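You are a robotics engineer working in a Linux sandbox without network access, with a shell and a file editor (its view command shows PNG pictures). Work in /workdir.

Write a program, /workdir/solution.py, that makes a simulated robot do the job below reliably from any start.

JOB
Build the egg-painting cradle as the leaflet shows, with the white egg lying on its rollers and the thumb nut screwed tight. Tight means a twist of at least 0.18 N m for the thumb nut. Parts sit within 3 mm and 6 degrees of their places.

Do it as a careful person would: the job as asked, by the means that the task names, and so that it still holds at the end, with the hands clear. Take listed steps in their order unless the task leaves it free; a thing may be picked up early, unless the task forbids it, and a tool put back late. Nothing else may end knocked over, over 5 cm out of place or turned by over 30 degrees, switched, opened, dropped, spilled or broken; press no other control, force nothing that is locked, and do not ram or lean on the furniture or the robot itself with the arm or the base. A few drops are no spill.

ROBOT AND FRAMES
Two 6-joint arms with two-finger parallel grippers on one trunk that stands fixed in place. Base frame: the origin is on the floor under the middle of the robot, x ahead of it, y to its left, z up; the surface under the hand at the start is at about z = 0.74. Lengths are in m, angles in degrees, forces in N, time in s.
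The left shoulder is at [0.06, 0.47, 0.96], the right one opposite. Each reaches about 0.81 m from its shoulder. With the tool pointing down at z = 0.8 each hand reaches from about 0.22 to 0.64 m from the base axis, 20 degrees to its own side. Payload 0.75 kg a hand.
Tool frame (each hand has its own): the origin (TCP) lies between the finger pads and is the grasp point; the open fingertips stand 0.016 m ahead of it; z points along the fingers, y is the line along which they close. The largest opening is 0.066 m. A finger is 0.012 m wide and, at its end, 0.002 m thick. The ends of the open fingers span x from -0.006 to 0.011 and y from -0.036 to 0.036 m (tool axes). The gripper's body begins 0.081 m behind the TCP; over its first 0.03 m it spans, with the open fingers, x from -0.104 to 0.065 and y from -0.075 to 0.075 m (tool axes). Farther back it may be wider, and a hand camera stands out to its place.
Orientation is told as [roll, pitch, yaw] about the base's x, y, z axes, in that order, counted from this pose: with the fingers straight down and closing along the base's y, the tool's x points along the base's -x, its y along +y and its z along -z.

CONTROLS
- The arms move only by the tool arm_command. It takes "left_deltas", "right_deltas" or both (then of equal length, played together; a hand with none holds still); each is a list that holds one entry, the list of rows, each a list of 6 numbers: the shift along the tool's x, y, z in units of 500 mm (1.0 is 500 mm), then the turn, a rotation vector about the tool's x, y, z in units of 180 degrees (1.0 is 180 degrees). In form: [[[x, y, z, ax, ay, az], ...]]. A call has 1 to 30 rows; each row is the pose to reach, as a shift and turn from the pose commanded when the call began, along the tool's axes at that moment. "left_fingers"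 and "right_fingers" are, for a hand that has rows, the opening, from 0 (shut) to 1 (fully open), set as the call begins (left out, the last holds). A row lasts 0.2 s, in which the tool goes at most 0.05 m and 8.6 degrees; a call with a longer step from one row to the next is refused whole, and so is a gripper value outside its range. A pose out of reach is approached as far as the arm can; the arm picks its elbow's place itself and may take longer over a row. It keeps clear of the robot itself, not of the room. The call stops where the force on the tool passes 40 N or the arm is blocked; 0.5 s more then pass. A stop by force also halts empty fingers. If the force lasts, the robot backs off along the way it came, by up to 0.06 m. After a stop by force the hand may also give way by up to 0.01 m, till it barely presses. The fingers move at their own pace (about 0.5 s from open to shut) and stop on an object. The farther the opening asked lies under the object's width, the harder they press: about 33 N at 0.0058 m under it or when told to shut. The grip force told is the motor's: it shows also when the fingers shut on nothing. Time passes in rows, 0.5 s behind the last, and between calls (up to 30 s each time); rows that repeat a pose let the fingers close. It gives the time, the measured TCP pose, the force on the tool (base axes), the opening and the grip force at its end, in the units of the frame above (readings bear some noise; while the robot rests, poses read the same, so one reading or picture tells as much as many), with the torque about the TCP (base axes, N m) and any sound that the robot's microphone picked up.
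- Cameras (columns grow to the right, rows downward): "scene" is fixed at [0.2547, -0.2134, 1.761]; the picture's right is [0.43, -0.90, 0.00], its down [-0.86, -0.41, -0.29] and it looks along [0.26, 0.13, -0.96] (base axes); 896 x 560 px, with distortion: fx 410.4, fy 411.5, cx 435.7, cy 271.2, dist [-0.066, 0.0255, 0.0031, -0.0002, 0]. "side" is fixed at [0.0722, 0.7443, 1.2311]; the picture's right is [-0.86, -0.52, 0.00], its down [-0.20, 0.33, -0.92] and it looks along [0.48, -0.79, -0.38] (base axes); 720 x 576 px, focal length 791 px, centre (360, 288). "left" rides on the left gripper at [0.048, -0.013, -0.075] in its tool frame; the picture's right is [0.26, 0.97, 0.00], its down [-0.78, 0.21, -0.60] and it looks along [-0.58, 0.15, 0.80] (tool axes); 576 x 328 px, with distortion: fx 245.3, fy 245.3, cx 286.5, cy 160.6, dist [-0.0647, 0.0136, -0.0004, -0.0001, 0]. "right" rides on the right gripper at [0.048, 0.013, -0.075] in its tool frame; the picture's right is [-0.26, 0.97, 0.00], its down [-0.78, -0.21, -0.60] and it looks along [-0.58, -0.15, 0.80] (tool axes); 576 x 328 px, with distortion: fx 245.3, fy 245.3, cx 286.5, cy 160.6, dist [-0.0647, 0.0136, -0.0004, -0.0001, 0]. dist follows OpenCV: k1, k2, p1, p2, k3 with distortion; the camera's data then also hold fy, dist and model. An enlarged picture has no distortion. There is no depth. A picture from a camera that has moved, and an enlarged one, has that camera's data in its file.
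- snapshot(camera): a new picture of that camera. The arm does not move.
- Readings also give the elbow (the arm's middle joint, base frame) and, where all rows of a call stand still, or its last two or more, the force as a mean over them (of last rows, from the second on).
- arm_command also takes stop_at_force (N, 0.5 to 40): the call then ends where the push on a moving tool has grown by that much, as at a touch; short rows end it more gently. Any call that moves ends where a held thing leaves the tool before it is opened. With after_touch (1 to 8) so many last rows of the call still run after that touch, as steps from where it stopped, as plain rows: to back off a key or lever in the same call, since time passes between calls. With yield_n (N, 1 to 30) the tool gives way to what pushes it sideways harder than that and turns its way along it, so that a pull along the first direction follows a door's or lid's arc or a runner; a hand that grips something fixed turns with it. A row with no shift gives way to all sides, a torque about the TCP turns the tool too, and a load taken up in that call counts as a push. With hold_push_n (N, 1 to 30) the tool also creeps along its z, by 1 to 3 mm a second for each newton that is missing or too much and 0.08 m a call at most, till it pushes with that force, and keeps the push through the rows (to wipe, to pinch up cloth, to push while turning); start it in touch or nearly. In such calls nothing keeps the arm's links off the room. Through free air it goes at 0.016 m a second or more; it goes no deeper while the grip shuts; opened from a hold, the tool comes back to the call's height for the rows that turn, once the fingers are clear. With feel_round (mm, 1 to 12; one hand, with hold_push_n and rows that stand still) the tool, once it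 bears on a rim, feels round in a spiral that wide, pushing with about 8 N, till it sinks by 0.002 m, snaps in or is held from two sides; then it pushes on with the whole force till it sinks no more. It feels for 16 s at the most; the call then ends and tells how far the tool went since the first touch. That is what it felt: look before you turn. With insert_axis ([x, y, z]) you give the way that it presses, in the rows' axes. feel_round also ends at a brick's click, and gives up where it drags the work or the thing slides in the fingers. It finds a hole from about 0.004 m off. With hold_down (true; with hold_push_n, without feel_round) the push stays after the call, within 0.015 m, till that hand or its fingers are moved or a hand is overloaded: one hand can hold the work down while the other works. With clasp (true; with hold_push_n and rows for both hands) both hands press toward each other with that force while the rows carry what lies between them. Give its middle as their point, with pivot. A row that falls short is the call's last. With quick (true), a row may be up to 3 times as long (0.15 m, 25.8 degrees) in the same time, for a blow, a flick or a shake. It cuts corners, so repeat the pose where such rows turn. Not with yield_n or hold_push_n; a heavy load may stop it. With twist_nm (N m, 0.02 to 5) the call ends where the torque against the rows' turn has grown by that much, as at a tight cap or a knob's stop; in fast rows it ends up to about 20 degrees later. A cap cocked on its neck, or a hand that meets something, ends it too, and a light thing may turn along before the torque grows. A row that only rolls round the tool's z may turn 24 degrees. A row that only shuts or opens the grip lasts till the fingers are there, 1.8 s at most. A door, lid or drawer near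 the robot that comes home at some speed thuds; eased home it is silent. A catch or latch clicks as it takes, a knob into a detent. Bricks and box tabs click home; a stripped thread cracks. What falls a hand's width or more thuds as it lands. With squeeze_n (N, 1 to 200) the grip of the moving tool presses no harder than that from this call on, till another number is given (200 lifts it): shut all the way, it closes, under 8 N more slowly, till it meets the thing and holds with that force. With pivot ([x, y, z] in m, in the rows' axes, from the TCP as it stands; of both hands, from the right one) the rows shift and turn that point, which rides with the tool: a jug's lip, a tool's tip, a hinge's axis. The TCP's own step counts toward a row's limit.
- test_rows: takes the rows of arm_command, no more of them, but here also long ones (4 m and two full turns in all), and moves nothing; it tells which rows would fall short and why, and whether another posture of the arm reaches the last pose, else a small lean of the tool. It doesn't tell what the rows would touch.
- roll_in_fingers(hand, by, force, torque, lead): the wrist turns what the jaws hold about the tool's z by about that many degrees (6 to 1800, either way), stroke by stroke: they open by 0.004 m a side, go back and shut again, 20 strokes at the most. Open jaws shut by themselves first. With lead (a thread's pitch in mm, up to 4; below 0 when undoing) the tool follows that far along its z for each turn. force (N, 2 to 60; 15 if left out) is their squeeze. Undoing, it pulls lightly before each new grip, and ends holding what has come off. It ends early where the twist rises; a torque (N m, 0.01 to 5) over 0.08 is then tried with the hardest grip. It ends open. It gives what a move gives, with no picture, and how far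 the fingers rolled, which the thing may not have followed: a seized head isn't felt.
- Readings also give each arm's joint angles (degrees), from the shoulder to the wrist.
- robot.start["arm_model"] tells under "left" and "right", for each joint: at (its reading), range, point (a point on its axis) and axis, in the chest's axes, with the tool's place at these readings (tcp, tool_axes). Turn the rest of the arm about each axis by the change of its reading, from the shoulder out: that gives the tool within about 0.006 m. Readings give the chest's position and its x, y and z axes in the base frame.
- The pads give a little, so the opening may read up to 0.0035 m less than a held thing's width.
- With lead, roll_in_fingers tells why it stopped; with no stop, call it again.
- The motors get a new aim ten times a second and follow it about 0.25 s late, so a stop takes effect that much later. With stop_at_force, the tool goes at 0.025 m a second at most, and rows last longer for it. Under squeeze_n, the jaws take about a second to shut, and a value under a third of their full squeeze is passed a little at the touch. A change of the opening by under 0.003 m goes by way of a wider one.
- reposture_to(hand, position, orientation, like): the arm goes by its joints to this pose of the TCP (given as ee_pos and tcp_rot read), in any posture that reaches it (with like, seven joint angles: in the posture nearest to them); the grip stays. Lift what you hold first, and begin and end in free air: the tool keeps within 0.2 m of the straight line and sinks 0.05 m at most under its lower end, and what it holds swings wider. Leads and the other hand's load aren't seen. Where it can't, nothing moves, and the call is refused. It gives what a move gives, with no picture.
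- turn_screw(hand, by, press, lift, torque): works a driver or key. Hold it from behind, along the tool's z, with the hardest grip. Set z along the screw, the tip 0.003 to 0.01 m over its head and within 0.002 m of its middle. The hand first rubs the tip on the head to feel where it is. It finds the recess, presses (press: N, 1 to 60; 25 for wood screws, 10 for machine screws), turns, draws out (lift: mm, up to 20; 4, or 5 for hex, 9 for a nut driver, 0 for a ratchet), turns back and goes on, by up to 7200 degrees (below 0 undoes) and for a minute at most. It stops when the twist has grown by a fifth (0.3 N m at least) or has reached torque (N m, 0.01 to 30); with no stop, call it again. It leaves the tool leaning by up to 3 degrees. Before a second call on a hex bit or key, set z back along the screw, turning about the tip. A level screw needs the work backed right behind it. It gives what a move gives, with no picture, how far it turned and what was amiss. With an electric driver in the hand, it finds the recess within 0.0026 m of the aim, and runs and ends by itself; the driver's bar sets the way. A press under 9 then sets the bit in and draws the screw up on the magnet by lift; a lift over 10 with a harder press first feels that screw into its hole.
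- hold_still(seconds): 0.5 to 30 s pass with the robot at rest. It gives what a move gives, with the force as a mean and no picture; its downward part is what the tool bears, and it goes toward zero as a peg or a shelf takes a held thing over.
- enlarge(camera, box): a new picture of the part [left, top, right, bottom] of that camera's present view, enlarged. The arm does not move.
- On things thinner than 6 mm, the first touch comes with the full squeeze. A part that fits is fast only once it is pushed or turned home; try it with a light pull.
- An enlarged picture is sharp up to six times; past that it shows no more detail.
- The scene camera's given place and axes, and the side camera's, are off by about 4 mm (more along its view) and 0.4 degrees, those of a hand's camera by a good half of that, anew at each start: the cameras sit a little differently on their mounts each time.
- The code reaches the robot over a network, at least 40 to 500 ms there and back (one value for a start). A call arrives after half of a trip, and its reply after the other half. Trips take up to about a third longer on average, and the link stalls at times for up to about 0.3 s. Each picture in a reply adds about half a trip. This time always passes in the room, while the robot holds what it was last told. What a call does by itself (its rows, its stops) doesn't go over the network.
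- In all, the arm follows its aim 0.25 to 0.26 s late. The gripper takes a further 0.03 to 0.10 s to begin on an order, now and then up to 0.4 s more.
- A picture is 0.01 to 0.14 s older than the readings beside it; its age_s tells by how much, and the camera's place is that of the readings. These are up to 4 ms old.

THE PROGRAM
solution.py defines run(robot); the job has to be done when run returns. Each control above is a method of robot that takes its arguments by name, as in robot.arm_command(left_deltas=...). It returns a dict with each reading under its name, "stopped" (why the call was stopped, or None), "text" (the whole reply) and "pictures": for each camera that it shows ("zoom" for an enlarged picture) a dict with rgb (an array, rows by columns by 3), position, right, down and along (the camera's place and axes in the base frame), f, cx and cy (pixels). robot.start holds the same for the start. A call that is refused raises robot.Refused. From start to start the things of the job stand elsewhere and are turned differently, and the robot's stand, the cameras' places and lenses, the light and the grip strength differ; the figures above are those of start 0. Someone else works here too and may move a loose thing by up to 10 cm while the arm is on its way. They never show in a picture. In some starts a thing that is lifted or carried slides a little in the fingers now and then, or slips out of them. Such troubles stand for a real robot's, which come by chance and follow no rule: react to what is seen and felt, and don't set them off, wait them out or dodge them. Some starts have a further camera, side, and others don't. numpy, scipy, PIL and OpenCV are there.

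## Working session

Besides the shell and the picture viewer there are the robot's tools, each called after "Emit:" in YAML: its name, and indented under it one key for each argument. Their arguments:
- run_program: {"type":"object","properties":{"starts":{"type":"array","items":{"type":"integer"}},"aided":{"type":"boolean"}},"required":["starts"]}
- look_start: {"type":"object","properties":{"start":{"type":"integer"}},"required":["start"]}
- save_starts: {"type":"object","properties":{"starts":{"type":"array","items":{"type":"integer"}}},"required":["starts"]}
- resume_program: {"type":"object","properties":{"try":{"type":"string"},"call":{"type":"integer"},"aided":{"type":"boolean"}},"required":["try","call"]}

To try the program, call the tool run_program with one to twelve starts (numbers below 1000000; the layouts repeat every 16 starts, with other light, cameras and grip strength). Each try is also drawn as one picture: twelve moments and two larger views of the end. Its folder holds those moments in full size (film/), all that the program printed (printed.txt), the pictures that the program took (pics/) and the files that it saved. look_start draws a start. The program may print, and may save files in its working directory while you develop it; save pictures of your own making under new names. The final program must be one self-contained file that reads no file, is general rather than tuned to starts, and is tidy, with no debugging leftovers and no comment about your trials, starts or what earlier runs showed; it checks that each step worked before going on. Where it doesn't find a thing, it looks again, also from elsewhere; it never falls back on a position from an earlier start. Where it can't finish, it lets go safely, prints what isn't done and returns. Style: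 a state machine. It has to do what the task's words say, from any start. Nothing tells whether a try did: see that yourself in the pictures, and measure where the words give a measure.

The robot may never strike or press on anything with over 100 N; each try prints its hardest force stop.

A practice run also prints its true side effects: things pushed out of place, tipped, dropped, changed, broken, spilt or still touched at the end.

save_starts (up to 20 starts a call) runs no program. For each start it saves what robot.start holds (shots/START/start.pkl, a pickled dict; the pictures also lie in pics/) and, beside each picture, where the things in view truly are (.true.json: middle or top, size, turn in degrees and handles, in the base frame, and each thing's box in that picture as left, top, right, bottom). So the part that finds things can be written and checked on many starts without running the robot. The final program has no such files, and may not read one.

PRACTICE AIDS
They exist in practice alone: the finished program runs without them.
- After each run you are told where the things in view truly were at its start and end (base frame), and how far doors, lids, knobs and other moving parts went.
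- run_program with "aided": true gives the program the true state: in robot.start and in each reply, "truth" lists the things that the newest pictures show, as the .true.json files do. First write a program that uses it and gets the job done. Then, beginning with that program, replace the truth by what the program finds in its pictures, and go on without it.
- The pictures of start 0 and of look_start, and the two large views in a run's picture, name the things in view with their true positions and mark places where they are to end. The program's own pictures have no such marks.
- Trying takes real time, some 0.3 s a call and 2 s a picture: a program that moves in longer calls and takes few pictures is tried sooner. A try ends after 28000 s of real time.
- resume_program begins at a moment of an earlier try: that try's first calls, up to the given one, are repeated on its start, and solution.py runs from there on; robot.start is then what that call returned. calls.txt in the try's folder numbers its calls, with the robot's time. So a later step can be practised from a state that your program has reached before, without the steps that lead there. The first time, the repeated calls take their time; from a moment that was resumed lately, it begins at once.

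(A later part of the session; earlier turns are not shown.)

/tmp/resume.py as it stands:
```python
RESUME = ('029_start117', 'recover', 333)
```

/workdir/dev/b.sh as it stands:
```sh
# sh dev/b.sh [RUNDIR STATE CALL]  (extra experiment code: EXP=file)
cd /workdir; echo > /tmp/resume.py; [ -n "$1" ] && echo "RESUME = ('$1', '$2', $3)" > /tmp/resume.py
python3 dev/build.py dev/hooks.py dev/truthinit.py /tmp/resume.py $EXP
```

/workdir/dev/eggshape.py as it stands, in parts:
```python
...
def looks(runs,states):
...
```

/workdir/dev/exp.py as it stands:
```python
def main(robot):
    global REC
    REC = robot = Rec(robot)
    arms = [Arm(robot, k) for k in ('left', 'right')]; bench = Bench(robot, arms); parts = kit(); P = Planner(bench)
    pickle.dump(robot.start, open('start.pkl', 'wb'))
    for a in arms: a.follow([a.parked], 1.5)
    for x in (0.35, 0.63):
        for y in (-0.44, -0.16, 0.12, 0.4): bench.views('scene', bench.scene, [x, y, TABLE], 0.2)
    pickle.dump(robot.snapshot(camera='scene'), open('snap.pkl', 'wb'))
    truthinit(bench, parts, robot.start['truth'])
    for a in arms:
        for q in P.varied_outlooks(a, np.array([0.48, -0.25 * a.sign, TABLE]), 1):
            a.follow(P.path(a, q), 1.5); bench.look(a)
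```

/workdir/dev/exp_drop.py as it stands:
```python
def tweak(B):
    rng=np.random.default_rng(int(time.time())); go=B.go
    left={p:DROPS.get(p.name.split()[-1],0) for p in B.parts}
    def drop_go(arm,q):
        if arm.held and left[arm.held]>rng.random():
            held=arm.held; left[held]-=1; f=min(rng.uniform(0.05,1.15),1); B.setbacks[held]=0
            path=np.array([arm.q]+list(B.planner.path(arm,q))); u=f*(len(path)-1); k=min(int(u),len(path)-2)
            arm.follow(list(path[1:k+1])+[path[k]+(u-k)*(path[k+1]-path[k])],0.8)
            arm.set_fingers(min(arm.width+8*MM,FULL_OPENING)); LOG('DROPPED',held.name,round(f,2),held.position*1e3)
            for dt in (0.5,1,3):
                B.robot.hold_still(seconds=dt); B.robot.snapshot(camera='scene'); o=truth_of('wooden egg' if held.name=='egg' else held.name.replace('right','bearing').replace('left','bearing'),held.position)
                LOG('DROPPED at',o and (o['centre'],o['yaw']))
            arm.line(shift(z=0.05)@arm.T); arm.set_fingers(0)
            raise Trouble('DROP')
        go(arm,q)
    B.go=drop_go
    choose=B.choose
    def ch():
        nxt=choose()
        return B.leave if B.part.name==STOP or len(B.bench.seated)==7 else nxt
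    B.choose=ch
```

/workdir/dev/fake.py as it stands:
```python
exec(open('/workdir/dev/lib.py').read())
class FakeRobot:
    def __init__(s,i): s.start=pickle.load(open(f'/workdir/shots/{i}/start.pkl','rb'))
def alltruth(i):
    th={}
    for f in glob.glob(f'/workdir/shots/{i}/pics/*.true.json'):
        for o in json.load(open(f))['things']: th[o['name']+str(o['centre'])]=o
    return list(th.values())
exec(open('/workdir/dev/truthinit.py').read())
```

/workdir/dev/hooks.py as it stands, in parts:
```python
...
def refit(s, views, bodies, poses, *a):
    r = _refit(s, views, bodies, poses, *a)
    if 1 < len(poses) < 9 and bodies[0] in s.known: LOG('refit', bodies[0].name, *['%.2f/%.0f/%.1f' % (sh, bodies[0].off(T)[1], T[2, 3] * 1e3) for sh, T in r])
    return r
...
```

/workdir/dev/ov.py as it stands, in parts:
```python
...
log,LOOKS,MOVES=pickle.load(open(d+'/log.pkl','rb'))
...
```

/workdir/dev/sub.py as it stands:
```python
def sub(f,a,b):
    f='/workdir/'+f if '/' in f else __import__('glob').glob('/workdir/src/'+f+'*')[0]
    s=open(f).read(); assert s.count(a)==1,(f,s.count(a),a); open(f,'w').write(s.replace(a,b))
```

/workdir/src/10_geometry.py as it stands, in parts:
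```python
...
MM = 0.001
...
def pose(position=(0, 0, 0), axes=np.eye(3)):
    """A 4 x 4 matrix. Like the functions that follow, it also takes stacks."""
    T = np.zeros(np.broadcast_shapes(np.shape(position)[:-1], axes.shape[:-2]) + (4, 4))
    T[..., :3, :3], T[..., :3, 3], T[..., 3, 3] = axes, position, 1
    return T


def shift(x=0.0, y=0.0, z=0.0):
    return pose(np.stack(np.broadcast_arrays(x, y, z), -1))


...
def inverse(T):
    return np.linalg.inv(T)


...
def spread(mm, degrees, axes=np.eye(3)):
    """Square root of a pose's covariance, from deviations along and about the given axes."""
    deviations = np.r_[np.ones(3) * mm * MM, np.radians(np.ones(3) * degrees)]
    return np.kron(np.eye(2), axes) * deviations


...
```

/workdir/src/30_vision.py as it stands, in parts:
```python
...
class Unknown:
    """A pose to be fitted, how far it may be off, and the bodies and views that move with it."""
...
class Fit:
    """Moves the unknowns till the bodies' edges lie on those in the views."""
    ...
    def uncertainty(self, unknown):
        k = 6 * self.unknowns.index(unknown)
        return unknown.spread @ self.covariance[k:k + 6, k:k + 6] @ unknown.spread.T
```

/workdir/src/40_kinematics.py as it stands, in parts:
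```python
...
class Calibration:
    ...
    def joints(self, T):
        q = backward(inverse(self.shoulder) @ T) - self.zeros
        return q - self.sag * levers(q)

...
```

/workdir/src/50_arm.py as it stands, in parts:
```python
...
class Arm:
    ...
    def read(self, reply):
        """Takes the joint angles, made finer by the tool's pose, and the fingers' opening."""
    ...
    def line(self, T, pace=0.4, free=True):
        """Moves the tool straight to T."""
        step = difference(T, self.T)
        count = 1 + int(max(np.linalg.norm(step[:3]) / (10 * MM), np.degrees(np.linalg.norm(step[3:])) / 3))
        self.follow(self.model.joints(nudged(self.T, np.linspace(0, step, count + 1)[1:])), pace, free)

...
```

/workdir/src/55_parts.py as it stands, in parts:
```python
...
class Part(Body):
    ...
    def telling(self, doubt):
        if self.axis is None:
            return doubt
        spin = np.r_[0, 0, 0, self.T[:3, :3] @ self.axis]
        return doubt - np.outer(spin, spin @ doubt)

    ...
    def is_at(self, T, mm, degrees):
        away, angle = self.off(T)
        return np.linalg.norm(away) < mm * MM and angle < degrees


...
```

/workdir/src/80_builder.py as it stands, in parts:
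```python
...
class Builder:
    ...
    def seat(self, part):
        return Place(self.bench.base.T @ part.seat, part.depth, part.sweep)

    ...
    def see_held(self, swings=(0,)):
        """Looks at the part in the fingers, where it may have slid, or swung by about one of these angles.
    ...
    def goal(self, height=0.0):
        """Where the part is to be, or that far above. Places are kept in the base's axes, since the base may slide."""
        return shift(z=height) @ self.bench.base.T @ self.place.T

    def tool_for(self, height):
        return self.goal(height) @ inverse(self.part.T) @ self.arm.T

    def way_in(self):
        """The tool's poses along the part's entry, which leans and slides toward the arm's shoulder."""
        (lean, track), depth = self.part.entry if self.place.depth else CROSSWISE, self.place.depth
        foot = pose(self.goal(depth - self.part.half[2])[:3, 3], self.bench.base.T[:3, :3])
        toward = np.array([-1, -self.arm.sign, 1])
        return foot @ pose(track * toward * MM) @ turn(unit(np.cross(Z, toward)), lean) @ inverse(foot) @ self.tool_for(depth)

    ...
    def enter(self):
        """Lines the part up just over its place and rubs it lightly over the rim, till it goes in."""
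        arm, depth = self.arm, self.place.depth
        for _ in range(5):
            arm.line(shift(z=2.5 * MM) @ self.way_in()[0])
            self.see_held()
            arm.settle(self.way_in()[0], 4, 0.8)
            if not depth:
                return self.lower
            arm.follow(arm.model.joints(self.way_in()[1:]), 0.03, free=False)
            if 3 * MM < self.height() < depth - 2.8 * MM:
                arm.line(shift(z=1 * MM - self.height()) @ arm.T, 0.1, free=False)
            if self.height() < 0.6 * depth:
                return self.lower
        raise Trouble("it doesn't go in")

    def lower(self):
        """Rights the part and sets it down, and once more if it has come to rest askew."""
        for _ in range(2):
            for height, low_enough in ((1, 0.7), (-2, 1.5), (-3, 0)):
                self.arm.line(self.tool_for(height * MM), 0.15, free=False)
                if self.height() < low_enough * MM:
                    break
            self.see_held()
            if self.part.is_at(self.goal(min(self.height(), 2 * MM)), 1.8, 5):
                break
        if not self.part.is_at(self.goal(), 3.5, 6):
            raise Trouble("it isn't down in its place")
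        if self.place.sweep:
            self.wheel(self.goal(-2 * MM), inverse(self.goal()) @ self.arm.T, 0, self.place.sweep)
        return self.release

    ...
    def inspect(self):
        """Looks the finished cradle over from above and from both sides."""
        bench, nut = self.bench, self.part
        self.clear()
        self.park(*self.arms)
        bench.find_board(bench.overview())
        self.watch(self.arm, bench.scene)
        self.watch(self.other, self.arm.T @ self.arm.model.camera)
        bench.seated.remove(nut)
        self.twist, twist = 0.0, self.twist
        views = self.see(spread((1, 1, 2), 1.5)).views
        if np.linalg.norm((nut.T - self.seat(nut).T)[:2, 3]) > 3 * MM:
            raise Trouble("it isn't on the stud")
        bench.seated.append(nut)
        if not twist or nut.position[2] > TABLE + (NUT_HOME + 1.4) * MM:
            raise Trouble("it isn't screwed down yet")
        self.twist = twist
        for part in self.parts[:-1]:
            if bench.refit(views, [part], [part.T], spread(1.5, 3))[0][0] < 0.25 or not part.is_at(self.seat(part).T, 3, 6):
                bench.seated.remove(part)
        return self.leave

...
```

```bash
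cd /workdir && cat > /tmp/ea.py <<'E'
import sys
exec(open('/workdir/dev/eggshape.py').read())
last=None
for run,n,st,views,egg,others in looks(sys.argv[1:],('lower','release','inspect')):
    base=[x for x in others if x.name=='base'][0]; R=sorted([x for x in others if 'roller' in x.name],key=lambda x:x.name)
    def d():
        T=inverse(base.T)@egg.T; p=(T-egg.seat)[:3,3]*1e3
        return p,'%.1f,%.1f'%(np.degrees(np.arcsin(T[0,0])),np.degrees(np.arcsin(T[2,0])))
    ys=lambda:np.array([(inverse(base.T)@x.T)[1,3]*1e3 for x in R])
    p,a0=d(); y0=ys()
    if np.linalg.norm(p)>20: continue
    cams={v.cam for v in views}
    for _ in range(2):
        us=[Unknown(egg.T,egg.telling(spread(3,6)),[egg])]+[Unknown(x.T,x.telling(spread(1,.5)),[x]) for x in R]+[Unknown([v for v in views if v.cam==c][0].T,spread(1,0.05),[v for v in views if v.cam==c]) for c in cams]
        f=Fit(views,us,[egg]+R,[o for o in others if o not in R],search=False)
    if run!=last: print('\n'+run,y0.round(1),end=' '); last=run
    sd=np.degrees(np.sqrt(np.diag(f.uncertainty(us[0]))[[5,3]]))
    print('|',st[0],ys().round(1),'rel %.1f'%(d()[0][1]-ys().mean()),d()[1],'sd%.1f,%.1f'%tuple(sd),end=' ')
E
export OPENBLAS_NUM_THREADS=1; (python3 /tmp/ea.py 026 > /tmp/1.txt & python3 /tmp/ea.py 024 029 > /tmp/2.txt; wait); cat /tmp/1.txt /tmp/2.txt | sed 's/  */ /g; s/\[ /[/g'
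```

```text
026_81 [1.2 -1.6] | l [1.1 -1.1] rel -1.0 1.8,0.8 sd0.6,0.4 | r [0.9 -0.9] rel -1.2 2.5,2.5 sd0.4,0.4 | i [0.7 -0.6] rel -0.9 5.2,1.4 sd0.6,2.5 
026_84 [-0.3 0.6] | l [-0.5 0.2] rel -0.6 -0.1,0.8 sd0.4,0.6 | r [-0.3 -0.3] rel -1.2 -0.6,3.6 sd0.3,0.6 | i [-0.5 -0.4] rel -0.9 -1.4,4.5 sd0.4,0.7 
026_86 [0.6 1.1] | l [0.8 0.4] rel 0.0 -0.4,0.3 sd0.8,1.1 | r [0.7 0.6] rel 0.1 -0.9,0.4 sd0.4,0.5 | i [0.6 0.7] rel -0.1 -1.8,3.8 sd0.7,1.9 
026_90 [-0.2 0.7] | l [-0.1 0.6] rel -0.3 -0.2,0.5 sd0.5,0.4 | r [-0.1 0.7] rel -0.4 -0.3,0.9 sd0.3,0.4 | i [0.2 0.6] rel -0.3 -3.1,3.4 sd1.6,2.2 
026_92 [1.2 0.9] | l [1.3 1.2] rel 0.1 -0.4,0.4 sd0.4,0.5 | r [1.5 1.4] rel 0.5 -0.4,-0.7 sd0.3,0.4 | i [1.3 1. ] rel 0.5 -0.9,-1.0 sd0.5,1.0 
026_93 [0.9 0.2] | l [0.6 -0.1] rel -1.5 -0.2,1.1 sd0.4,0.5 | r [0.4 0.4] rel -0.9 0.5,2.3 sd0.3,0.5 | i [1.2 0.4] rel -0.7 -0.1,4.3 sd2.1,2.6 
026_94 [-0.1 1.3] | l [0.2 0.9] rel -0.7 -0.1,-0.2 sd0.5,0.4 | r [-0.1 0.9] rel -0.8 -0.7,1.4 sd0.3,0.3 | i [0. 0.5] rel -0.4 -1.7,1.0 sd0.6,1.1 
026_95 [1.2 0.6] | l [1.1 0.5] rel -0.2 0.6,-1.1 sd0.5,0.5 | r [1.2 0.6] rel 0.7 1.1,-2.2 sd0.3,0.4 | i [1.1 0.5] rel 0.8 1.8,-3.5 sd1.7,2.3 
024_64 [1.3 -0.7] | l [0.4 -0.2] rel -1.6 -1.6,2.0 sd0.4,0.7 | r [0.1 -0.5] rel -0.6 -0.3,3.8 sd0.3,0.5 | i [0.4 0.2] rel -0.7 1.0,1.8 sd0.4,1.7 
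024_67 [-0.9 0.4] | l [-0.8 0.2] rel -0.5 0.6,0.7 sd0.4,0.5 | r [-0.8 0.2] rel -0.8 0.4,1.6 sd0.3,0.4 | i [-0.5 0.1] rel -0.5 -3.8,6.8 sd0.7,2.6 
024_71 [1.4 -0.1] | l [1. -0.7] rel -1.0 -0.7,0.3 sd0.4,0.6 | r [-0.5 -0.4] rel -0.8 1.3,1.1 sd0.3,0.4 | i [0.1 0.2] rel -1.1 -1.4,7.8 sd1.1,2.1 
024_72 [-0.2 -0.3] | l [0.6 -0.1] rel -1.7 0.7,3.1 sd0.4,0.7 | l [-0.3 -0.2] rel -0.8 -0.3,0.7 sd0.4,0.7 | r [-0.3 -0.2] rel -0.6 0.4,1.5 sd0.3,0.4 | i [-0.1 0. ] rel -0.5 -0.9,4.5 sd0.6,1.0 
024_73 [0.4 0.5] | l [0.3 0.4] rel -1.1 -0.2,0.9 sd0.5,0.4 | r [0.1 0.5] rel -0.8 -0.8,3.1 sd0.3,0.4 | i [0.5 0.7] rel -0.9 -0.6,2.5 sd0.5,1.1 
024_75 [0.8 0.9] | l [0.6 0.8] rel 1.3 0.5,-1.5 sd0.6,0.6 | l [0.9 0.3] rel -0.0 0.0,-1.2 sd0.6,0.6 | r [1.2 0.3] rel 0.9 0.5,-1.4 sd0.4,0.5 | i [0.8 0.4] rel 0.6 -1.0,3.9 sd1.0,2.9 
029_112 [1.5 0.2] | l [0.9 -0.4] rel -1.5 -1.3,1.3 sd0.4,0.5 | r [0.9 -0.4] rel -1.4 -1.5,2.8 sd0.3,0.5 | i [1.2 0.6] rel -0.8 2.2,2.4 sd0.4,1.2 
029_114 [1.1 1.3] | l [0.9 0.4] rel -0.7 -0.0,1.6 sd0.4,0.5 | r [0.8 0.7] rel -1.0 0.4,3.9 sd0.4,0.4 | i [1. 0.9] rel -0.8 -0.6,4.0 sd0.5,2.0 
029_120 [0.8 0.8] | l [0.8 0.2] rel -0.8 -1.1,0.6 sd0.5,0.6 | r [0.7 0.6] rel -1.0 -0.5,1.9 sd0.3,0.4 | i [0.9 1.1] rel -0.8 -0.1,6.4 sd0.4,2.7 
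029_123 [1.4 1.5] | l [1.5 1.3] rel -0.2 1.0,-1.5 sd0.5,0.5 | r [1.6 1. ] rel 0.2 0.5,-0.1 sd0.3,0.4 | i [1.2 0.9] rel 0.2 1.5,-1.6 sd0.5,1.1 
029_124 [0.4 1.2] | l [0.6 1.3] rel 0.1 0.5,-1.0 sd0.4,0.6 | r [0.4 1.2] rel 0.1 -3.0,1.1 sd0.3,0.4 | i [0.6 1. ] rel 0.1 -2.6,0.8 sd1.1,2.1 
```

```bash
cd /workdir && cat > dev/eggyaw.py <<'E'
import pickle,glob,sys,numpy as np
for d in sorted(sum([glob.glob('/workdir/runs/%s_start*'%r) for r in sys.argv[1:]],[])):
    try: log=pickle.load(open(d+'/log.pkl','rb'))[0]
    except Exception: continue
    st={int(l.split()[0]):l.split()[3][:4]+'.'+l.split()[4][0] for l in open(d+'/log.txt') if ' STATE ' in l}
    out=[]; s=''; last=None
    for n,l in enumerate(log):
        s=st.get(n,s); t=l[3].get('truth') or []
        e=[o for o in t if o['name']=='wooden egg' and abs(o['centre'][2]-.83)<.004]; r=[o for o in t if o['name']=='drive roller']
        if e and r:
            y=round(e[0]['yaw']-r[0]['yaw'])
            if last is None or abs(y-last)>1 : out.append('%d%s:%d'%(n,s,y)); last=y
            end='end %d%s:%d'%(n,s,y)
    if out: print(d.split('/')[-1].replace('start',''),*out[:14],end)
E
python3 dev/eggyaw.py 019 020 023 025 027 028 030
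```

```text
019_33 776ente.e:-1 end 1041leav.t:-1
019_38 324ente.e:0 395rele.e:2 end 519loca.t:2
020_37 409ente.e:1 599stea.t:-1 end 832leav.t:0
020_44 347ente.e:2 357rele.e:0 458ente.t:-2 end 1063leav.t:-2
020_50 597ente.e:-3 715ente.t:-1 end 1036leav.t:-1
025_78 757ente.e:-3 end 868leav.p:-2
028_96 509ente.e:0 end 700leav.t:-1
030_117 198carr.e:-6 237carr.e:0 end 262leav.p:-1
```

```bash
cd /workdir && cat > /tmp/e.py <<'E'
exec(open('/workdir/dev/sub.py').read())
sub('80', '''        """Rights the part and sets it down, and once more if it has come to rest askew."""
        for _ in range(2):
            for height, low_enough in ((1, 0.7), (-2, 1.5), (-3, 0)):
                self.arm.line(self.tool_for(height * MM), 0.15, free=False)
                if self.height() < low_enough * MM:
                    break
            self.see_held()
            if self.part.is_at(self.goal(min(self.height(), 2 * MM)), 1.8, 5):
                break
        if not self.part.is_at(self.goal(), 3.5, 6):
''', '''        """Rights the part and sets it down, and again if it has come to rest askew.

        The egg lies straight only if it and the rollers, which have play lengthwise, are all well centred.
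        """
        part, aim = self.part, np.zeros(3)
        for play in np.linspace(0.5, 1.1, 7) if part.axis is X else (1.8, 1.8):
            for height, low_enough in ((1, 0.7), (-2, 1.5), (-3, 0)):
                self.arm.line(pose(aim) @ self.tool_for(height * MM), 0.15, free=False)
                if self.height() < low_enough * MM:
                    break
            self.see_held()
            length = self.goal()[:3, 0]
            miss = length @ (part.T - self.goal())[:3, 3]
            if part.is_at(self.goal(min(self.height(), 2 * MM)), 1.8, 5) and abs(miss) < play * MM:
                break
            aim -= 0.4 * np.clip(miss, -1.5 * MM, 1.5 * MM) * length
        if not part.is_at(self.goal(), 3.5, 6):
''')
sub('80', '''rubs it lightly over the rim, till it goes in."""
        arm, depth = self.arm, self.place.depth
        for _ in range(5):''', '''rubs it over the rim, lightly at first, till it goes in."""
        arm, depth = self.arm, self.place.depth
        for attempt in range(5):''')
sub('80', "arm.model.joints(self.way_in()[1:])", "arm.model.joints(shift(z=-0.7 * attempt * MM) @ self.way_in()[1:])")
sub('80', '''            if bench.refit(views, [part], [part.T], spread(1.5, 3))[0][0] < 0.25 or not part.is_at(self.seat(part).T, 3, 6):
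''', '''            as_put, best = (bench.refit(views, [part], [part.T], doubt)[0][0] for doubt in (spread(0.4, 1), spread(1.5, 3)))
            if best < 0.25 or best > as_put + 0.1 and not part.is_at(self.seat(part).T, 3, 6):
''')
E
python3 /tmp/e.py; cp /tmp/ea.py dev/eggangle.py
(echo "DROPS={'egg':1.5,'roller':1.2,'plate':0.8,'guide':1,'nut':1.5}; STOP=''"; cat dev/exp_drop.py) > /tmp/exp.py; EXP=/tmp/exp.py sh dev/b.sh
```

```text
(no output)
```

Emit:
run_program:
  starts: [129,131,134,139,140,142]
  aided: true

```text
start 129: the program ran to its end; ended at 1369 s after 777 calls; force stops 0; side effects: none; picture: runs/031_start129/film.png
truly, at the start (base frame, m): bearing plate middle [0.59, 0.245, 0.777], turned -90.0 degrees; bearing plate middle [0.59, 0.185, 0.777], turned -90.0 degrees; plain roller middle [0.539, -0.289, 0.751], turned 8.0 degrees; drive roller middle [0.395, -0.244, 0.751], turned -40.0 degrees; wooden egg middle [0.594, 0.356, 0.762], turned -59.0 degrees; pen guide middle [0.485, -0.13, 0.751], turned -90.0 degrees; thumb nut middle [0.358, 0.039, 0.747], turned -27.0 degrees; cradle base middle [0.533, 0.03, 0.815], turned -90.0 degrees; project board middle [0.54, 0.03, 0.754], turned -90.0 degrees
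truly, at the end (base frame, m): bearing plate middle [0.529, 0.083, 0.784], turned -91.0 degrees; bearing plate middle [0.528, -0.017, 0.784], turned 89.0 degrees; plain roller middle [0.545, 0.032, 0.804], turned -91.0 degrees; drive roller middle [0.511, 0.025, 0.804], turned -91.0 degrees; wooden egg middle [0.528, 0.032, 0.83], turned -91.0 degrees; pen guide middle [0.565, 0.032, 0.871], turned -91.0 degrees; thumb nut middle [0.575, 0.032, 0.889], turned -94.0 degrees; egg-shaped soap middle [0.47, 0.69, 0.749], turned -170.0 degrees
right plate: DROP
left plate: DROP
left plate: it doesn't sit right
plain roller: DROP
drive roller: DROP
egg: DROP
pen guide: DROP
thumb nut: DROP
Not done: the thumb nut isn't tight

start 131: the program ran to its end; ended at 1558 s after 902 calls; force stops 0; side effects: none; picture: runs/031_start131/film.png
truly, at the start (base frame, m): bearing plate middle [0.54, 0.245, 0.777], turned -90.0 degrees; bearing plate middle [0.54, 0.185, 0.777], turned -90.0 degrees; plain roller middle [0.575, -0.16, 0.763], turned -90.0 degrees; drive roller middle [0.467, -0.233, 0.757], turned 145.0 degrees; wooden egg middle [0.454, 0.27, 0.768], turned 32.0 degrees; pen guide middle [0.435, -0.13, 0.751], turned -90.0 degrees; thumb nut middle [0.266, -0.232, 0.747], turned 168.0 degrees; cradle base middle [0.482, 0.03, 0.815], turned -90.0 degrees; project board middle [0.49, 0.03, 0.754], turned -90.0 degrees
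truly, at the end (base frame, m): bearing plate middle [0.477, 0.08, 0.784], turned -90.0 degrees; bearing plate middle [0.473, -0.058, 0.77], turned 91.0 degrees; plain roller middle [0.495, 0.031, 0.79], turned -89.0 degrees; drive roller middle [0.467, -0.233, 0.757], turned 145.0 degrees; wooden egg middle [0.454, 0.27, 0.768], turned 32.0 degrees; pen guide middle [0.434, -0.13, 0.751], turned -90.0 degrees; thumb nut middle [0.266, -0.232, 0.747], turned 168.0 degrees; egg-shaped soap middle [0.42, 0.69, 0.749], turned -170.0 degrees
right plate: DROP
plain roller: DROP
plain roller: it doesn't sit right
plain roller: it doesn't sit right
plain roller: it doesn't sit right
plain roller: it doesn't sit right
plain roller: it doesn't sit right
plain roller: it doesn't sit right
plain roller: it doesn't sit right
plain roller: it doesn't sit right
plain roller: it doesn't sit right
Not done: the plain roller isn't in its place; the drive roller isn't in its place; the egg isn't in its place; the pen guide isn't in its place; the thumb nut isn't in its place; the thumb nut isn't tight

start 134: the program ran to its end; ended at 366 s after 141 calls; force stops 0; side effects: none; picture: runs/031_start134/film.png
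truly, at the start (base frame, m): bearing plate middle [0.54, 0.145, 0.777], turned -90.0 degrees; bearing plate middle [0.54, 0.085, 0.777], turned -90.0 degrees; plain roller middle [0.575, -0.26, 0.763], turned -90.0 degrees; drive roller middle [0.523, -0.267, 0.763], turned -90.0 degrees; wooden egg middle [0.373, 0.042, 0.768], turned 85.0 degrees; pen guide middle [0.435, -0.23, 0.751], turned -90.0 degrees; thumb nut middle [0.402, -0.364, 0.747], turned 32.0 degrees; egg-shaped soap middle [0.42, 0.59, 0.749], turned -170.0 degrees; cradle base middle [0.483, -0.07, 0.815], turned -90.0 degrees; project board middle [0.49, -0.07, 0.754], turned -90.0 degrees
truly, at the end (base frame, m): bearing plate middle [0.54, 0.145, 0.777], turned -90.0 degrees; bearing plate middle [0.633, 0.003, 0.782], turned -87.0 degrees; plain roller middle [0.575, -0.26, 0.763], turned -90.0 degrees; drive roller middle [0.523, -0.267, 0.763], turned -90.0 degrees; wooden egg middle [0.373, 0.042, 0.768], turned 85.0 degrees; pen guide middle [0.435, -0.23, 0.751], turned -90.0 degrees; thumb nut middle [0.402, -0.364, 0.747], turned 32.0 degrees; egg-shaped soap middle [0.42, 0.59, 0.749], turned -170.0 degrees
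right plate: DROP
right plate: no hand can get at it
right plate: no hand can get at it
right plate: no hand can get at it
right plate: no hand can get at it
right plate: no hand can get at it
Not done: the right plate isn't in its place; the left plate isn't in its place; the plain roller isn't in its place; the drive roller isn't in its place; the egg isn't in its place; the pen guide isn't in its place; the thumb nut isn't in its place; the thumb nut isn't tight

start 139: the program ran to its end; ended at 1986 s after 988 calls; force stops 0; side effects: none; picture: runs/031_start139/film.png
truly, at the start (base frame, m): bearing plate middle [0.59, 0.145, 0.777], turned -90.0 degrees; bearing plate middle [0.59, 0.085, 0.777], turned -90.0 degrees; plain roller middle [0.391, -0.129, 0.751], turned 120.0 degrees; drive roller middle [0.63, -0.442, 0.751], turned 27.0 degrees; wooden egg middle [0.526, 0.278, 0.762], turned 53.0 degrees; pen guide middle [0.485, -0.23, 0.751], turned -90.0 degrees; thumb nut middle [0.45, -0.288, 0.753], turned 47.0 degrees; egg-shaped soap middle [0.47, 0.59, 0.749], turned -170.0 degrees; cradle base middle [0.533, -0.07, 0.815], turned -90.0 degrees; project board middle [0.54, -0.07, 0.754], turned -90.0 degrees
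truly, at the end (base frame, m): bearing plate middle [0.464, 0.042, 0.761], turned 96.0 degrees; bearing plate middle [0.528, -0.097, 0.77], turned 66.0 degrees; plain roller middle [0.546, -0.066, 0.783], turned -89.0 degrees; drive roller middle [0.63, -0.442, 0.751], turned 27.0 degrees; wooden egg middle [0.526, 0.278, 0.762], turned 53.0 degrees; pen guide middle [0.485, -0.23, 0.751], turned -90.0 degrees; thumb nut middle [0.45, -0.288, 0.753], turned 47.0 degrees; egg-shaped soap middle [0.47, 0.59, 0.749], turned -170.0 degrees
right plate: DROP
left plate: DROP
plain roller: DROP
plain roller: the right arm stopped: stopped in row 20 (right hand): the held thing left the tool; the commanded pose is now the measured one
plain roller: DROP
plain roller: the fingers missed it
plain roller: it isn't down in its place
plain roller: it doesn't sit right
plain roller: it doesn't sit right
plain roller: it doesn't sit right
plain roller: it isn't where it was
plain roller: it doesn't sit right
plain roller: it doesn't sit right
plain roller: it doesn't sit right
Not done: the plain roller isn't in its place; the drive roller isn't in its place; the egg isn't in its place; the pen guide isn't in its place; the thumb nut isn't in its place; the thumb nut isn't tight

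start 140: the program ran to its end; ended at 1423 s after 784 calls; force stops 0; side effects: none; picture: runs/031_start140/film.png
truly, at the start (base frame, m): bearing plate middle [0.64, 0.195, 0.777], turned -90.0 degrees; bearing plate middle [0.64, 0.135, 0.777], turned -90.0 degrees; plain roller middle [0.438, -0.253, 0.751], turned 169.0 degrees; drive roller middle [0.54, -0.35, 0.751], turned 20.0 degrees; wooden egg middle [0.318, 0.038, 0.762], turned -46.0 degrees; pen guide middle [0.535, -0.18, 0.751], turned -90.0 degrees; thumb nut middle [0.486, -0.128, 0.753], turned 135.0 degrees; egg-shaped soap middle [0.52, 0.64, 0.749], turned -170.0 degrees; cradle base middle [0.583, -0.02, 0.815], turned -90.0 degrees
truly, at the end (base frame, m): bearing plate middle [0.575, 0.03, 0.784], turned -90.0 degrees; bearing plate middle [0.575, -0.07, 0.784], turned 90.0 degrees; plain roller middle [0.592, -0.02, 0.804], turned -90.0 degrees; drive roller middle [0.557, -0.028, 0.804], turned -90.0 degrees; wooden egg middle [0.575, -0.02, 0.83], turned -88.0 degrees; pen guide middle [0.61, -0.019, 0.875], turned -90.0 degrees; thumb nut middle [0.482, -0.13, 0.753], turned 135.0 degrees; egg-shaped soap middle [0.52, 0.64, 0.749], turned -170.0 degrees
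right plate: DROP
plain roller: DROP
drive roller: DROP
egg: DROP
pen guide: DROP
pen guide: it isn't where it was
pen guide: it isn't where it was
pen guide: it isn't to be found
pen guide: it isn't where it was
pen guide: it isn't where it was
pen guide: it isn't where it was
pen guide: it isn't to be found
pen guide: no hand can get at it
Not done: the pen guide isn't in its place; the thumb nut isn't in its place; the thumb nut isn't tight

start 142: the program ran to its end; ended at 1438 s after 713 calls; force stops 0; side effects: none; picture: runs/031_start142/film.png
truly, at the start (base frame, m): bearing plate middle [0.54, 0.195, 0.777], turned -90.0 degrees; bearing plate middle [0.54, 0.135, 0.777], turned -90.0 degrees; plain roller middle [0.447, -0.298, 0.755], turned -81.0 degrees; drive roller middle [0.351, -0.085, 0.753], turned -64.0 degrees; wooden egg middle [0.593, 0.305, 0.762], turned 112.0 degrees; pen guide middle [0.435, -0.18, 0.751], turned -90.0 degrees; thumb nut middle [0.272, -0.023, 0.747], turned -48.0 degrees; cradle base middle [0.483, -0.02, 0.815], turned -90.0 degrees; project board middle [0.49, -0.02, 0.754], turned -90.0 degrees
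truly, at the end (base frame, m): bearing plate middle [0.474, 0.03, 0.784], turned -89.0 degrees; bearing plate middle [0.475, -0.07, 0.784], turned -89.0 degrees; plain roller middle [0.492, -0.021, 0.804], turned -89.0 degrees; drive roller middle [0.457, -0.028, 0.804], turned -89.0 degrees; wooden egg middle [0.473, 0.013, 0.831], turned -78.0 degrees; pen guide middle [0.435, -0.18, 0.751], turned -90.0 degrees; thumb nut middle [0.272, -0.023, 0.747], turned -48.0 degrees; egg-shaped soap middle [0.42, 0.64, 0.749], turned -170.0 degrees
right plate: DROP
left plate: DROP
plain roller: DROP
plain roller: DROP
drive roller: DROP
egg: DROP
egg: no hand can get at it
egg: no hand can get at it
egg: it isn't where it was
egg: no hand can get at it
egg: it isn't where it was
Not done: the egg isn't in its place; the pen guide isn't in its place; the thumb nut isn't in its place; the thumb nut isn't tight
```

```bash
cd /workdir; for s in 131 139; do echo == $s; grep "DROPPED\|plan \|TROUBLE\|shut\|look.*roller\| off \|STATE \(grip\|carry\|rel\)" runs/031_start$s/log.txt | awk '/DROPPED plain/{f=1} f' | sed "s/  */ /g; s/hand \[[^]]*\]//; s/board [0-9.]* //; s/cpu.*//; s/\[ /[/g; s/\([0-9]\.[0-9]\)[0-9]\( \|\]\)/\1\2/g" | cut -d' ' -f1,3- | uniq -f1 | cut -c1-120 | head -$([ $s = 131 ] && echo 26 || echo 62); done
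```

```text
== 131
212 DROPPED plain roller 0.8 [456.0 21.8 845.0]
214 DROPPED at ([0.479, -0.033, 0.783], 82.0)
220 shut 0.0 25.5 err [-0.6 -0.0 -0.9]
220 TROUBLE DROP
236 look right  base 0.6 [-0.2 0.1 0.0] plain roller 0.4 [-1.6 1.8 4.5 -2.6 -24.3 5.1]
236 off [-12.8 -62.8 -20.0] 12.4 w 66.1 vs truth [-11.5 9.4 -0.0] 0
236 plan 2.2 left [-59. 52. 66. 38. 34. 103.] w 34 [0. 0. -1.] [2. 0. 63.]
243 look left  base 0.8 [0.0 0.0 0.0] plain roller 0.3 [0.0 0.2 0.3 0.0 -0.0 -0.0]
243 off [-12.8 -62.5 -19.7] 12.4 w 47.9 vs truth [-11.4 9.7 0.2] -180
243 STATE grip plain roller 
248 shut 32.8 32.4 err [-0.2 -0.9 1.7]
249 STATE carry plain roller 
252 look left  base 0.8 [0.0 -0.0 0.0] plain roller 0.6 [0.7 -0.7 0.8 0.2 -0.3 0.3]
252 off [-12.2 -65.3 12.7] 12.5 w 32.8 vs truth [-10.7 9.9 0.7] -181
260 look left  base 0.7 [-0.0 -0.0 0.0] plain roller 0.7 [0.1 0.0 -0.0 -0.5 -0.1 -0.2]
260 off [-1.6 -0. 36.2] 0.6 w 32.8 vs truth [-10.2 9.2 0.2] 179
267 look left  base 0.7 [0.0 -0.1 0.0] plain roller 0.7 [0.2 -0.1 0.3 -0.3 0.0 -0.2]
267 off [0.4 -0.1 15.6] 0.1 w 32.8 vs truth [-11.1 8.9 -0.3] 180
279 look left  base 0.8 [0.0 -0.1 0.0] plain roller 0.6 [0.0 0.0 0.2 -0.4 0. -0.2]
279 off [0.3 0.5 0.7] 0.4 w 32.8 vs truth [-11.1 9.4 -0.2] 179
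286 look left  base 0.8 [0.0 0.0 0.0] plain roller 0.6 [-0.1 -0.1 0.1 -0.4 0.0 -0.2]
286 off [-0.1 -0.9 1.1] 0.3 w 32.8 vs truth [-10.6 8.9 0.1] 179
293 look left  base 0.8 [-0.0 0. -0.0] plain roller 0.6 [-0.0 -0.0 0.3 -0.1 0.0 0.0]
293 off [0.2 -0.3 0.5] 0.5 w 32.8 vs truth [-10.2 9.6 -0.4] 179
293 STATE release plain roller 
301 look left  base 0.6 [-0.0 0.3 -0.0] plain roller 0.7 [1.4 2.7 -13.7 17.3 0.4 1.8]
== 139
322 DROPPED plain roller 1 [549.1 -73.6 840.4 ]
324 DROPPED at ([0.542, -0.071, 0.827], -89.0)
330 shut 0.0 21.1 err [0.6 -0.2 0.0]
330 TROUBLE DROP
346 look right  base 0.7 [0.0 0.1 0.0] plain roller 0.7 [-1.8 10.7 48.1 9.5 -27.1 2.4]
346 off [0.4 -1.4 24.1] 0.8 w 66.0 vs truth [6.9 -4.3 0.1] 180
346 plan 2.0 right [49. 45. 70. -39. 44. -108.] w 34 [0. 0. -1.] [2. 0. 63.]
351 look right  base 0.9 [0.2 0.0 0.0] plain roller 0.6 [-0.0 0.2 2.0 0.6 0.0 0.0]
351 off [0.2 -1.2 26.2] 1.0 w 48.0 vs truth [6.8 -4.0 2.2] 0
351 STATE grip plain roller 
355 shut 33.0 27.2 err [-0.1 -0.2 -0.7]
356 STATE carry plain roller 
359 look right  base 0.9 [0.0 -0. -0.0] plain roller 0.6 [0.0 -1.0 -0.3 -0.1 0.0 0.1]
359 off [0.6 -1.7 57.0] 1.1 w 33.0 vs truth [6.4 -4.5 1.0] 0
367 look right  base 0.9 [-0.0 -0.0 -0.0] plain roller 0.6 [0.2 -0.9 -1.9 -0.7 -0.1 0.0]
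367 off [-0.8 -1.8 31.1] 0.7 w 33.0 vs truth [6.8 -4.6 -0.8] 0
374 look right  base 0.9 [-0.0 0.0 0.0] plain roller 0.5 [0.0 -0.2 -0.1 -0.9 -0.0 -0.1]
374 off [0.9 1.0 23.4] 0.4 w 33.0 vs truth [6.6 -4.7 -0.5] 0
386 look right  base 0.9 [0.0 -0.0 -0.0] plain roller 0.6 [1.4 -0.5 4.0 -4.9 -0.2 -1.4]
386 off [1.8 -0.2 20.1] 4.3 w 33.2 vs truth [6.5 -5.0 -0.8] -1
391 TROUBLE the right arm stopped: stopped in row 20 (right hand): the held thing left the tool; the commanded pose is n
392 STATE carry plain roller 
397 look right  base 0.8 [0.5 0.0 -0.0] plain roller 0.6 [6.1 14.1 11.3 0.1 -49.8 -2.4]
397 off [3.4 16.0 49.8] 4.1 w 4.8 vs truth [6.7 -4.7 -0.1] 0
401 DROPPED plain roller 0.2 [552.7 -64.8 861.0]
403 DROPPED at ([0.547, -0.041, 0.778], -111.0)
409 shut 0.0 21.4 err [3.4 1.5 5.1]
409 TROUBLE DROP
425 look right  base 0.8 [0.1 -0.0 0.0] plain roller 0.5 [-0.1 0.0 0.5 -8.1 -18.3 0.2]
425 off [4.1 29.3 -25.0] 21.2 w 66.0 vs truth [6.7 -3.7 -0.0] 0
425 plan 4.1 right [49. 54. 61. -32. 49. -6.] w 6 [-0.1 0. -0.9] [2. -0. 63.]
430 look right  base 0.9 [0.1 -0.1 0. ] plain roller 0.6 [0.0 -0.1 0.1 0.2 -0.0 -0.0]
430 off [4.0 29.3 -24.9 ] 21.2 w 15.0 vs truth [6.7 -3.7 0.1 ] 0
430 STATE grip plain roller 
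435 shut 0.0 21.3 err [2.0 1.7 5.3]
435 TROUBLE the fingers missed it
451 look right  base 0.8 [0.1 -0.0 0.0] plain roller 0.5 [-0.1 0.2 0.4 8.8 29.4 -1.2]
451 off [8.9 27.8 -25.1] 17.5 w 66.0 vs truth [6.5 -4.1 -0.1] 0
451 plan 4.1 right [47. 54. 61. -30. 47. -11.] w 6 [0.1 0. -0.9] [2. 0. 63.]
456 look right  base 0.9 [0.1 -0.1 0.0] plain roller 0.6 [0.0 -0.1 0.1 0.0 -0.0 -0.0]
456 off [8.8 27.8 -25.0] 17.6 w 14.5 vs truth [6.5 -4.3 -0.0] 0
456 STATE grip plain roller 
461 shut 4.8 27.1 err [1.5 1.4 2.9]
462 STATE carry plain roller 
466 look right  base 0.8 [1.1 -0.0 -0.2 ] plain roller 0.8 [1.4 -0.8 2.5 0. -0.0 -0.2]
466 off [8.6 26.9 6.5] 17.8 w 4.8 vs truth [6.4 -4.2 1.5] 180
474 look right  base 0.7 [-0.0 -0.0 -0.0] plain roller 0.6 [2.5 -0.5 2.8 -0.7 0.0 -0.0]
474 off [1.8 -1.8 31.8] 1.1 w 4.8 vs truth [6.5 -5.0 -0.1] 180
482 look right  base 0.8 [0.0 0.0 0. ] plain roller 0.5 [0.2 0.4 0.9 -0.0 0.1 0.1]
482 off [-0.7 -0.2 19.7] 0.3 w 4.8 vs truth [7.0 -4.4 -0.2] 180
496 look right  base 0.8 [0.0 -0.0 0.0] plain roller 0.5 [0.1 -0.2 -0.7 -0.1 -0.1 0.0]
496 off [-0.7 0.9 -1.6] 0.2 w 4.8 vs truth [7.0 -4.3 -0.6] 179
504 look right  base 0.8 [-0. 0.0 -0.0] plain roller 0.5 [-0.2 -0.0 0.1 0.0 -0.0 0.0]
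504 off [-0.2 -0.3 -3.7] 0.1 w 4.8 vs truth [6.5 -4.4 -0.7] 180
504 TROUBLE it isn't down in its place
505 STATE carry plain roller 
511 look right  base 0.8 [-0.0 0.0 -0.0] plain roller 0.6 [-0.2 0.0 0.1 -0.1 -0.0 0.3]
511 off [0.3 0.3 26.5] 0.5 w 4.8 vs truth [7.1 -4.7 0.5] 180
520 look right  base 0.8 [-0.2 -1.1 -0.0] plain roller 0.5 [0.3 0.7 3.3 0.6 -0.1 0.4]
520 off [-1.6 -0.5 28.6] 0.3 w 4.8 vs truth [6.8 -4.7 -0.3] 180
528 look right  base 0.9 [0.0 -0.0 -0. ] plain roller 0.3 [0.1 0.1 0.3 -0.4 -0.0 0.0]
528 off [-1.5 -0.2 16.3] 0.5 w 4.8 vs truth [6.0 -4.5 0.3] 180
```

```bash
cd /workdir && cat > dev/track.py <<'E'
"""python3 dev/track.py RUN NAME FROM TO : true places over an aided run"""
import pickle,sys,numpy as np
d='/workdir/runs/'+sys.argv[1].replace('_','_start'); log=pickle.load(open(d+'/log.pkl','rb'))[0]; last=[]
for n,l in enumerate(log[:int(sys.argv[4])],1):
    t=[(o['centre'],o['yaw'],[round(s*1e3) for s in o['size']]) for o in l[3].get('truth') or [] if sys.argv[2] in o['name']]
    new=[o for o in t if not any(np.abs(np.subtract(o[0],p[0])).max()<.0025 for p in last)]
    if new and n>=int(sys.argv[3]): print(n,l[1],*new); last=(last+new)[-2:] if len(t)<2 else t
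E
python3 dev/track.py 031_139 plate 285 470; echo; python3 dev/track.py 031_131 plate 195 260; H=330 W=1800 python3 dev/ov.py 031_139 346 2>&1 | tail -3
```

```text
285 arm_command ([0.524, -0.02, 0.795], -90.0, [8, 64, 58]) ([0.525, -0.12, 0.795], -90.0, [8, 64, 58])
387 arm_command ([0.52, -0.02, 0.795], -90.0, [8, 64, 58]) ([0.528, -0.12, 0.795], -88.0, [8, 64, 58])
391 arm_command ([0.481, 0.032, 0.777], 86.0, [8, 64, 58]) ([0.526, -0.097, 0.77], -21.0, [8, 64, 58])
392 arm_command ([0.465, 0.037, 0.762], 94.0, [8, 64, 58])

195 enlarge ([0.475, 0.08, 0.784], -90.0, [8, 64, 58]) ([0.475, -0.021, 0.795], -90.0, [8, 64, 58])
212 arm_command ([0.472, -0.053, 0.77], 107.0, [8, 64, 58])
```

View /tmp/m.png

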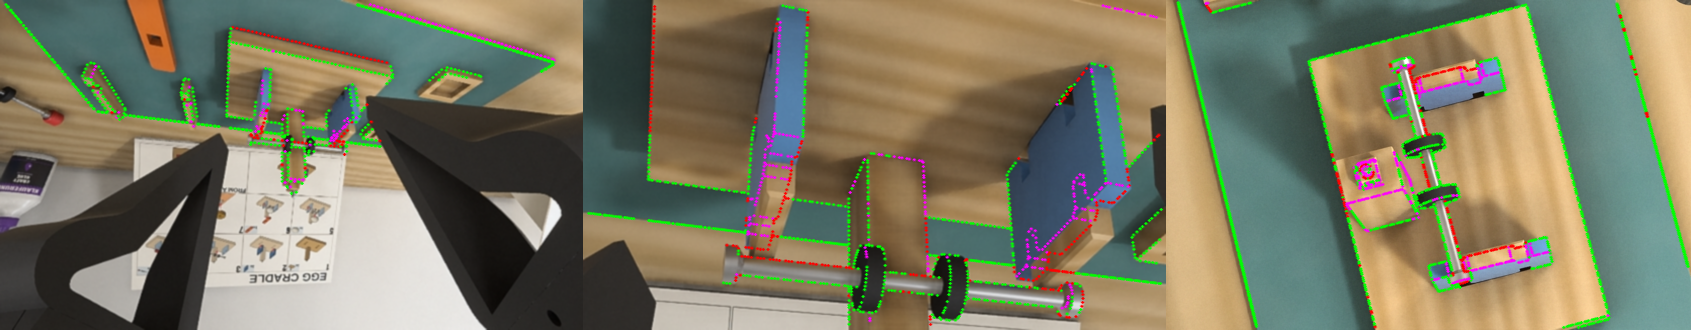

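```bash
cd /workdir && f(){ grep "DROPPED\|plan \|TROUBLE\|look.*$2\| off \|found \[" runs/031_start$1/log.txt | awk "/DROPPED $2/{f=1} f" | sed "s/  */ /g; s/hand \[[^]]*\]//; s/board [0-9.]* //; s/cpu.*//; s/\[ /[/g; s/found .*('$2'/found (/; s/) ('.*//; s/\([0-9]\.[0-9]\)[0-9]\( \|\]\)/\1\2/g" | cut -d' ' -f1,3- | uniq -f1 | cut -c1-110 | head -$3; }; f 140 "pen guide" 24; echo; f 142 egg 10; echo; f 134 "right plate" 8; python3 - <<'E'
import cv2,glob,numpy as np
ims=[]
for s in (134,140,142):
    f=sorted(glob.glob('/workdir/runs/031_start%d/pics/*zoom.png'%s),key=lambda f:int(f.split('/')[-1].split('_')[0]))
    ims.append(np.hstack([cv2.resize(cv2.imread(x),(560,340)) for x in f[-2:]]))
cv2.imwrite('/tmp/m.png',np.vstack(ims))
E
```

```text
611 DROPPED pen guide 1 [603.0 -16.3 900.7]
613 DROPPED at ([0.61, -0.019, 0.875], -90.0)
619 TROUBLE DROP
626 found (, [659.0, -64.0, 765.0])
635 look right  base 0.6 [-0.1 0.2 -0.0] pen guide 0.3 [-2.7 2.0 4.2 -39.6 -11.5 -7.7]
639 look right  base 0.5 [-0.0 0.0 0. ] pen guide 0.2 [-5.6 4.9 11.0 1.6 -2.0 0.7]
639 TROUBLE it isn't where it was
644 found (, [659.0, -64.0, 765.0])
653 look right  base 0.6 [-0.2 0.2 -0.0] pen guide 0.3 [-6.0 4.7 10.8 -36.3 -14. -6.3]
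657 look right  base 0.6 [-0.0 0.0 -0. ] pen guide 0.2 [-6.3 5.1 11.7 -35.2 -15.5 -5.9]
657 TROUBLE it isn't where it was
661 found (, [659.0, -64.0, 765.0])
661 STATE look_around pen guide 
687 TROUBLE it isn't to be found
692 found (, [659.0, -64.0, 766.0])
701 look right  base 0.5 [-0.1 0.2 -0.0] pen guide 0.2 [0.0 -0.6 -1.3 -11.3 -17.2 2.7]
705 look right  base 0.6 [-0.0 0.0 -0. ] pen guide 0.1 [-1.0 0.1 1.1 -46.6 90.3 145.3]
705 TROUBLE it isn't where it was
709 found (, [656.0, -61.0, 772.0])
717 look right  base 0.6 [-0.1 0.2 -0.1 ] pen guide 0.2 [-3.5 -0.0 7.7 -39.4 -0.8 -5.5]
721 look right  base 0.5 [0. 0.0 0.0] pen guide 0.2 [11.4 -10.2 -23.3 18.0 -90.2 -154.5]
721 TROUBLE it isn't where it was
726 found (, [656.0, -61.0, 772.0])
735 look right  base 0.6 [-0.2 0.2 -0.0] pen guide 0.2 [-5.4 3.5 7.7 -30.5 71.7 161.9]

570 DROPPED egg 0.8 [460.9 28.8 853.4]
572 DROPPED at ([0.473, 0.013, 0.831], -80.0)
578 TROUBLE DROP
585 found (, [483.0, 21.0, 790.0])
594 look left  base 0.6 [-0.1 -0.1 0.1 ] egg 0.3 [2.7 3.0 -8.1 -14.3 26.8 -3.1]
594 off [14.3 47.5 -47.8] 13.6 w 65.9 vs truth [13.0 10.6 -49.5] -9
594 TROUBLE no hand can get at it
598 found (, [483.0, 20.0, 790.0])
606 look left  base 0.6 [-0.1 -0.1 0.1] egg 0.4 [3.5 3.7 -11.0 -10.8 -26.7 2.1]
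606 off [15.1 48.1 -50.6] 10.8 w 65.9 vs truth [13.8 11.2 -52.3] -8

68 DROPPED right plate 0.6 [495.5 12.8 824.5]
70 DROPPED at ([0.633, 0.003, 0.782], -87.0)
76 TROUBLE DROP
83 found (, [624.0, 8.0, 775.0]
92 look left  base 0.8 [-0.5 -0.0 0.0] right plate 0.7 [12.9 -1.4 8.3 8.8 -32.1 -8.8]
92 off [158.8 122.4 0.3] 119.8 w 66.0 vs truth [3.7 3.7 1.3] 100
92 TROUBLE no hand can get at it
96 found (, [623.0, 8.0, 775.0]
```

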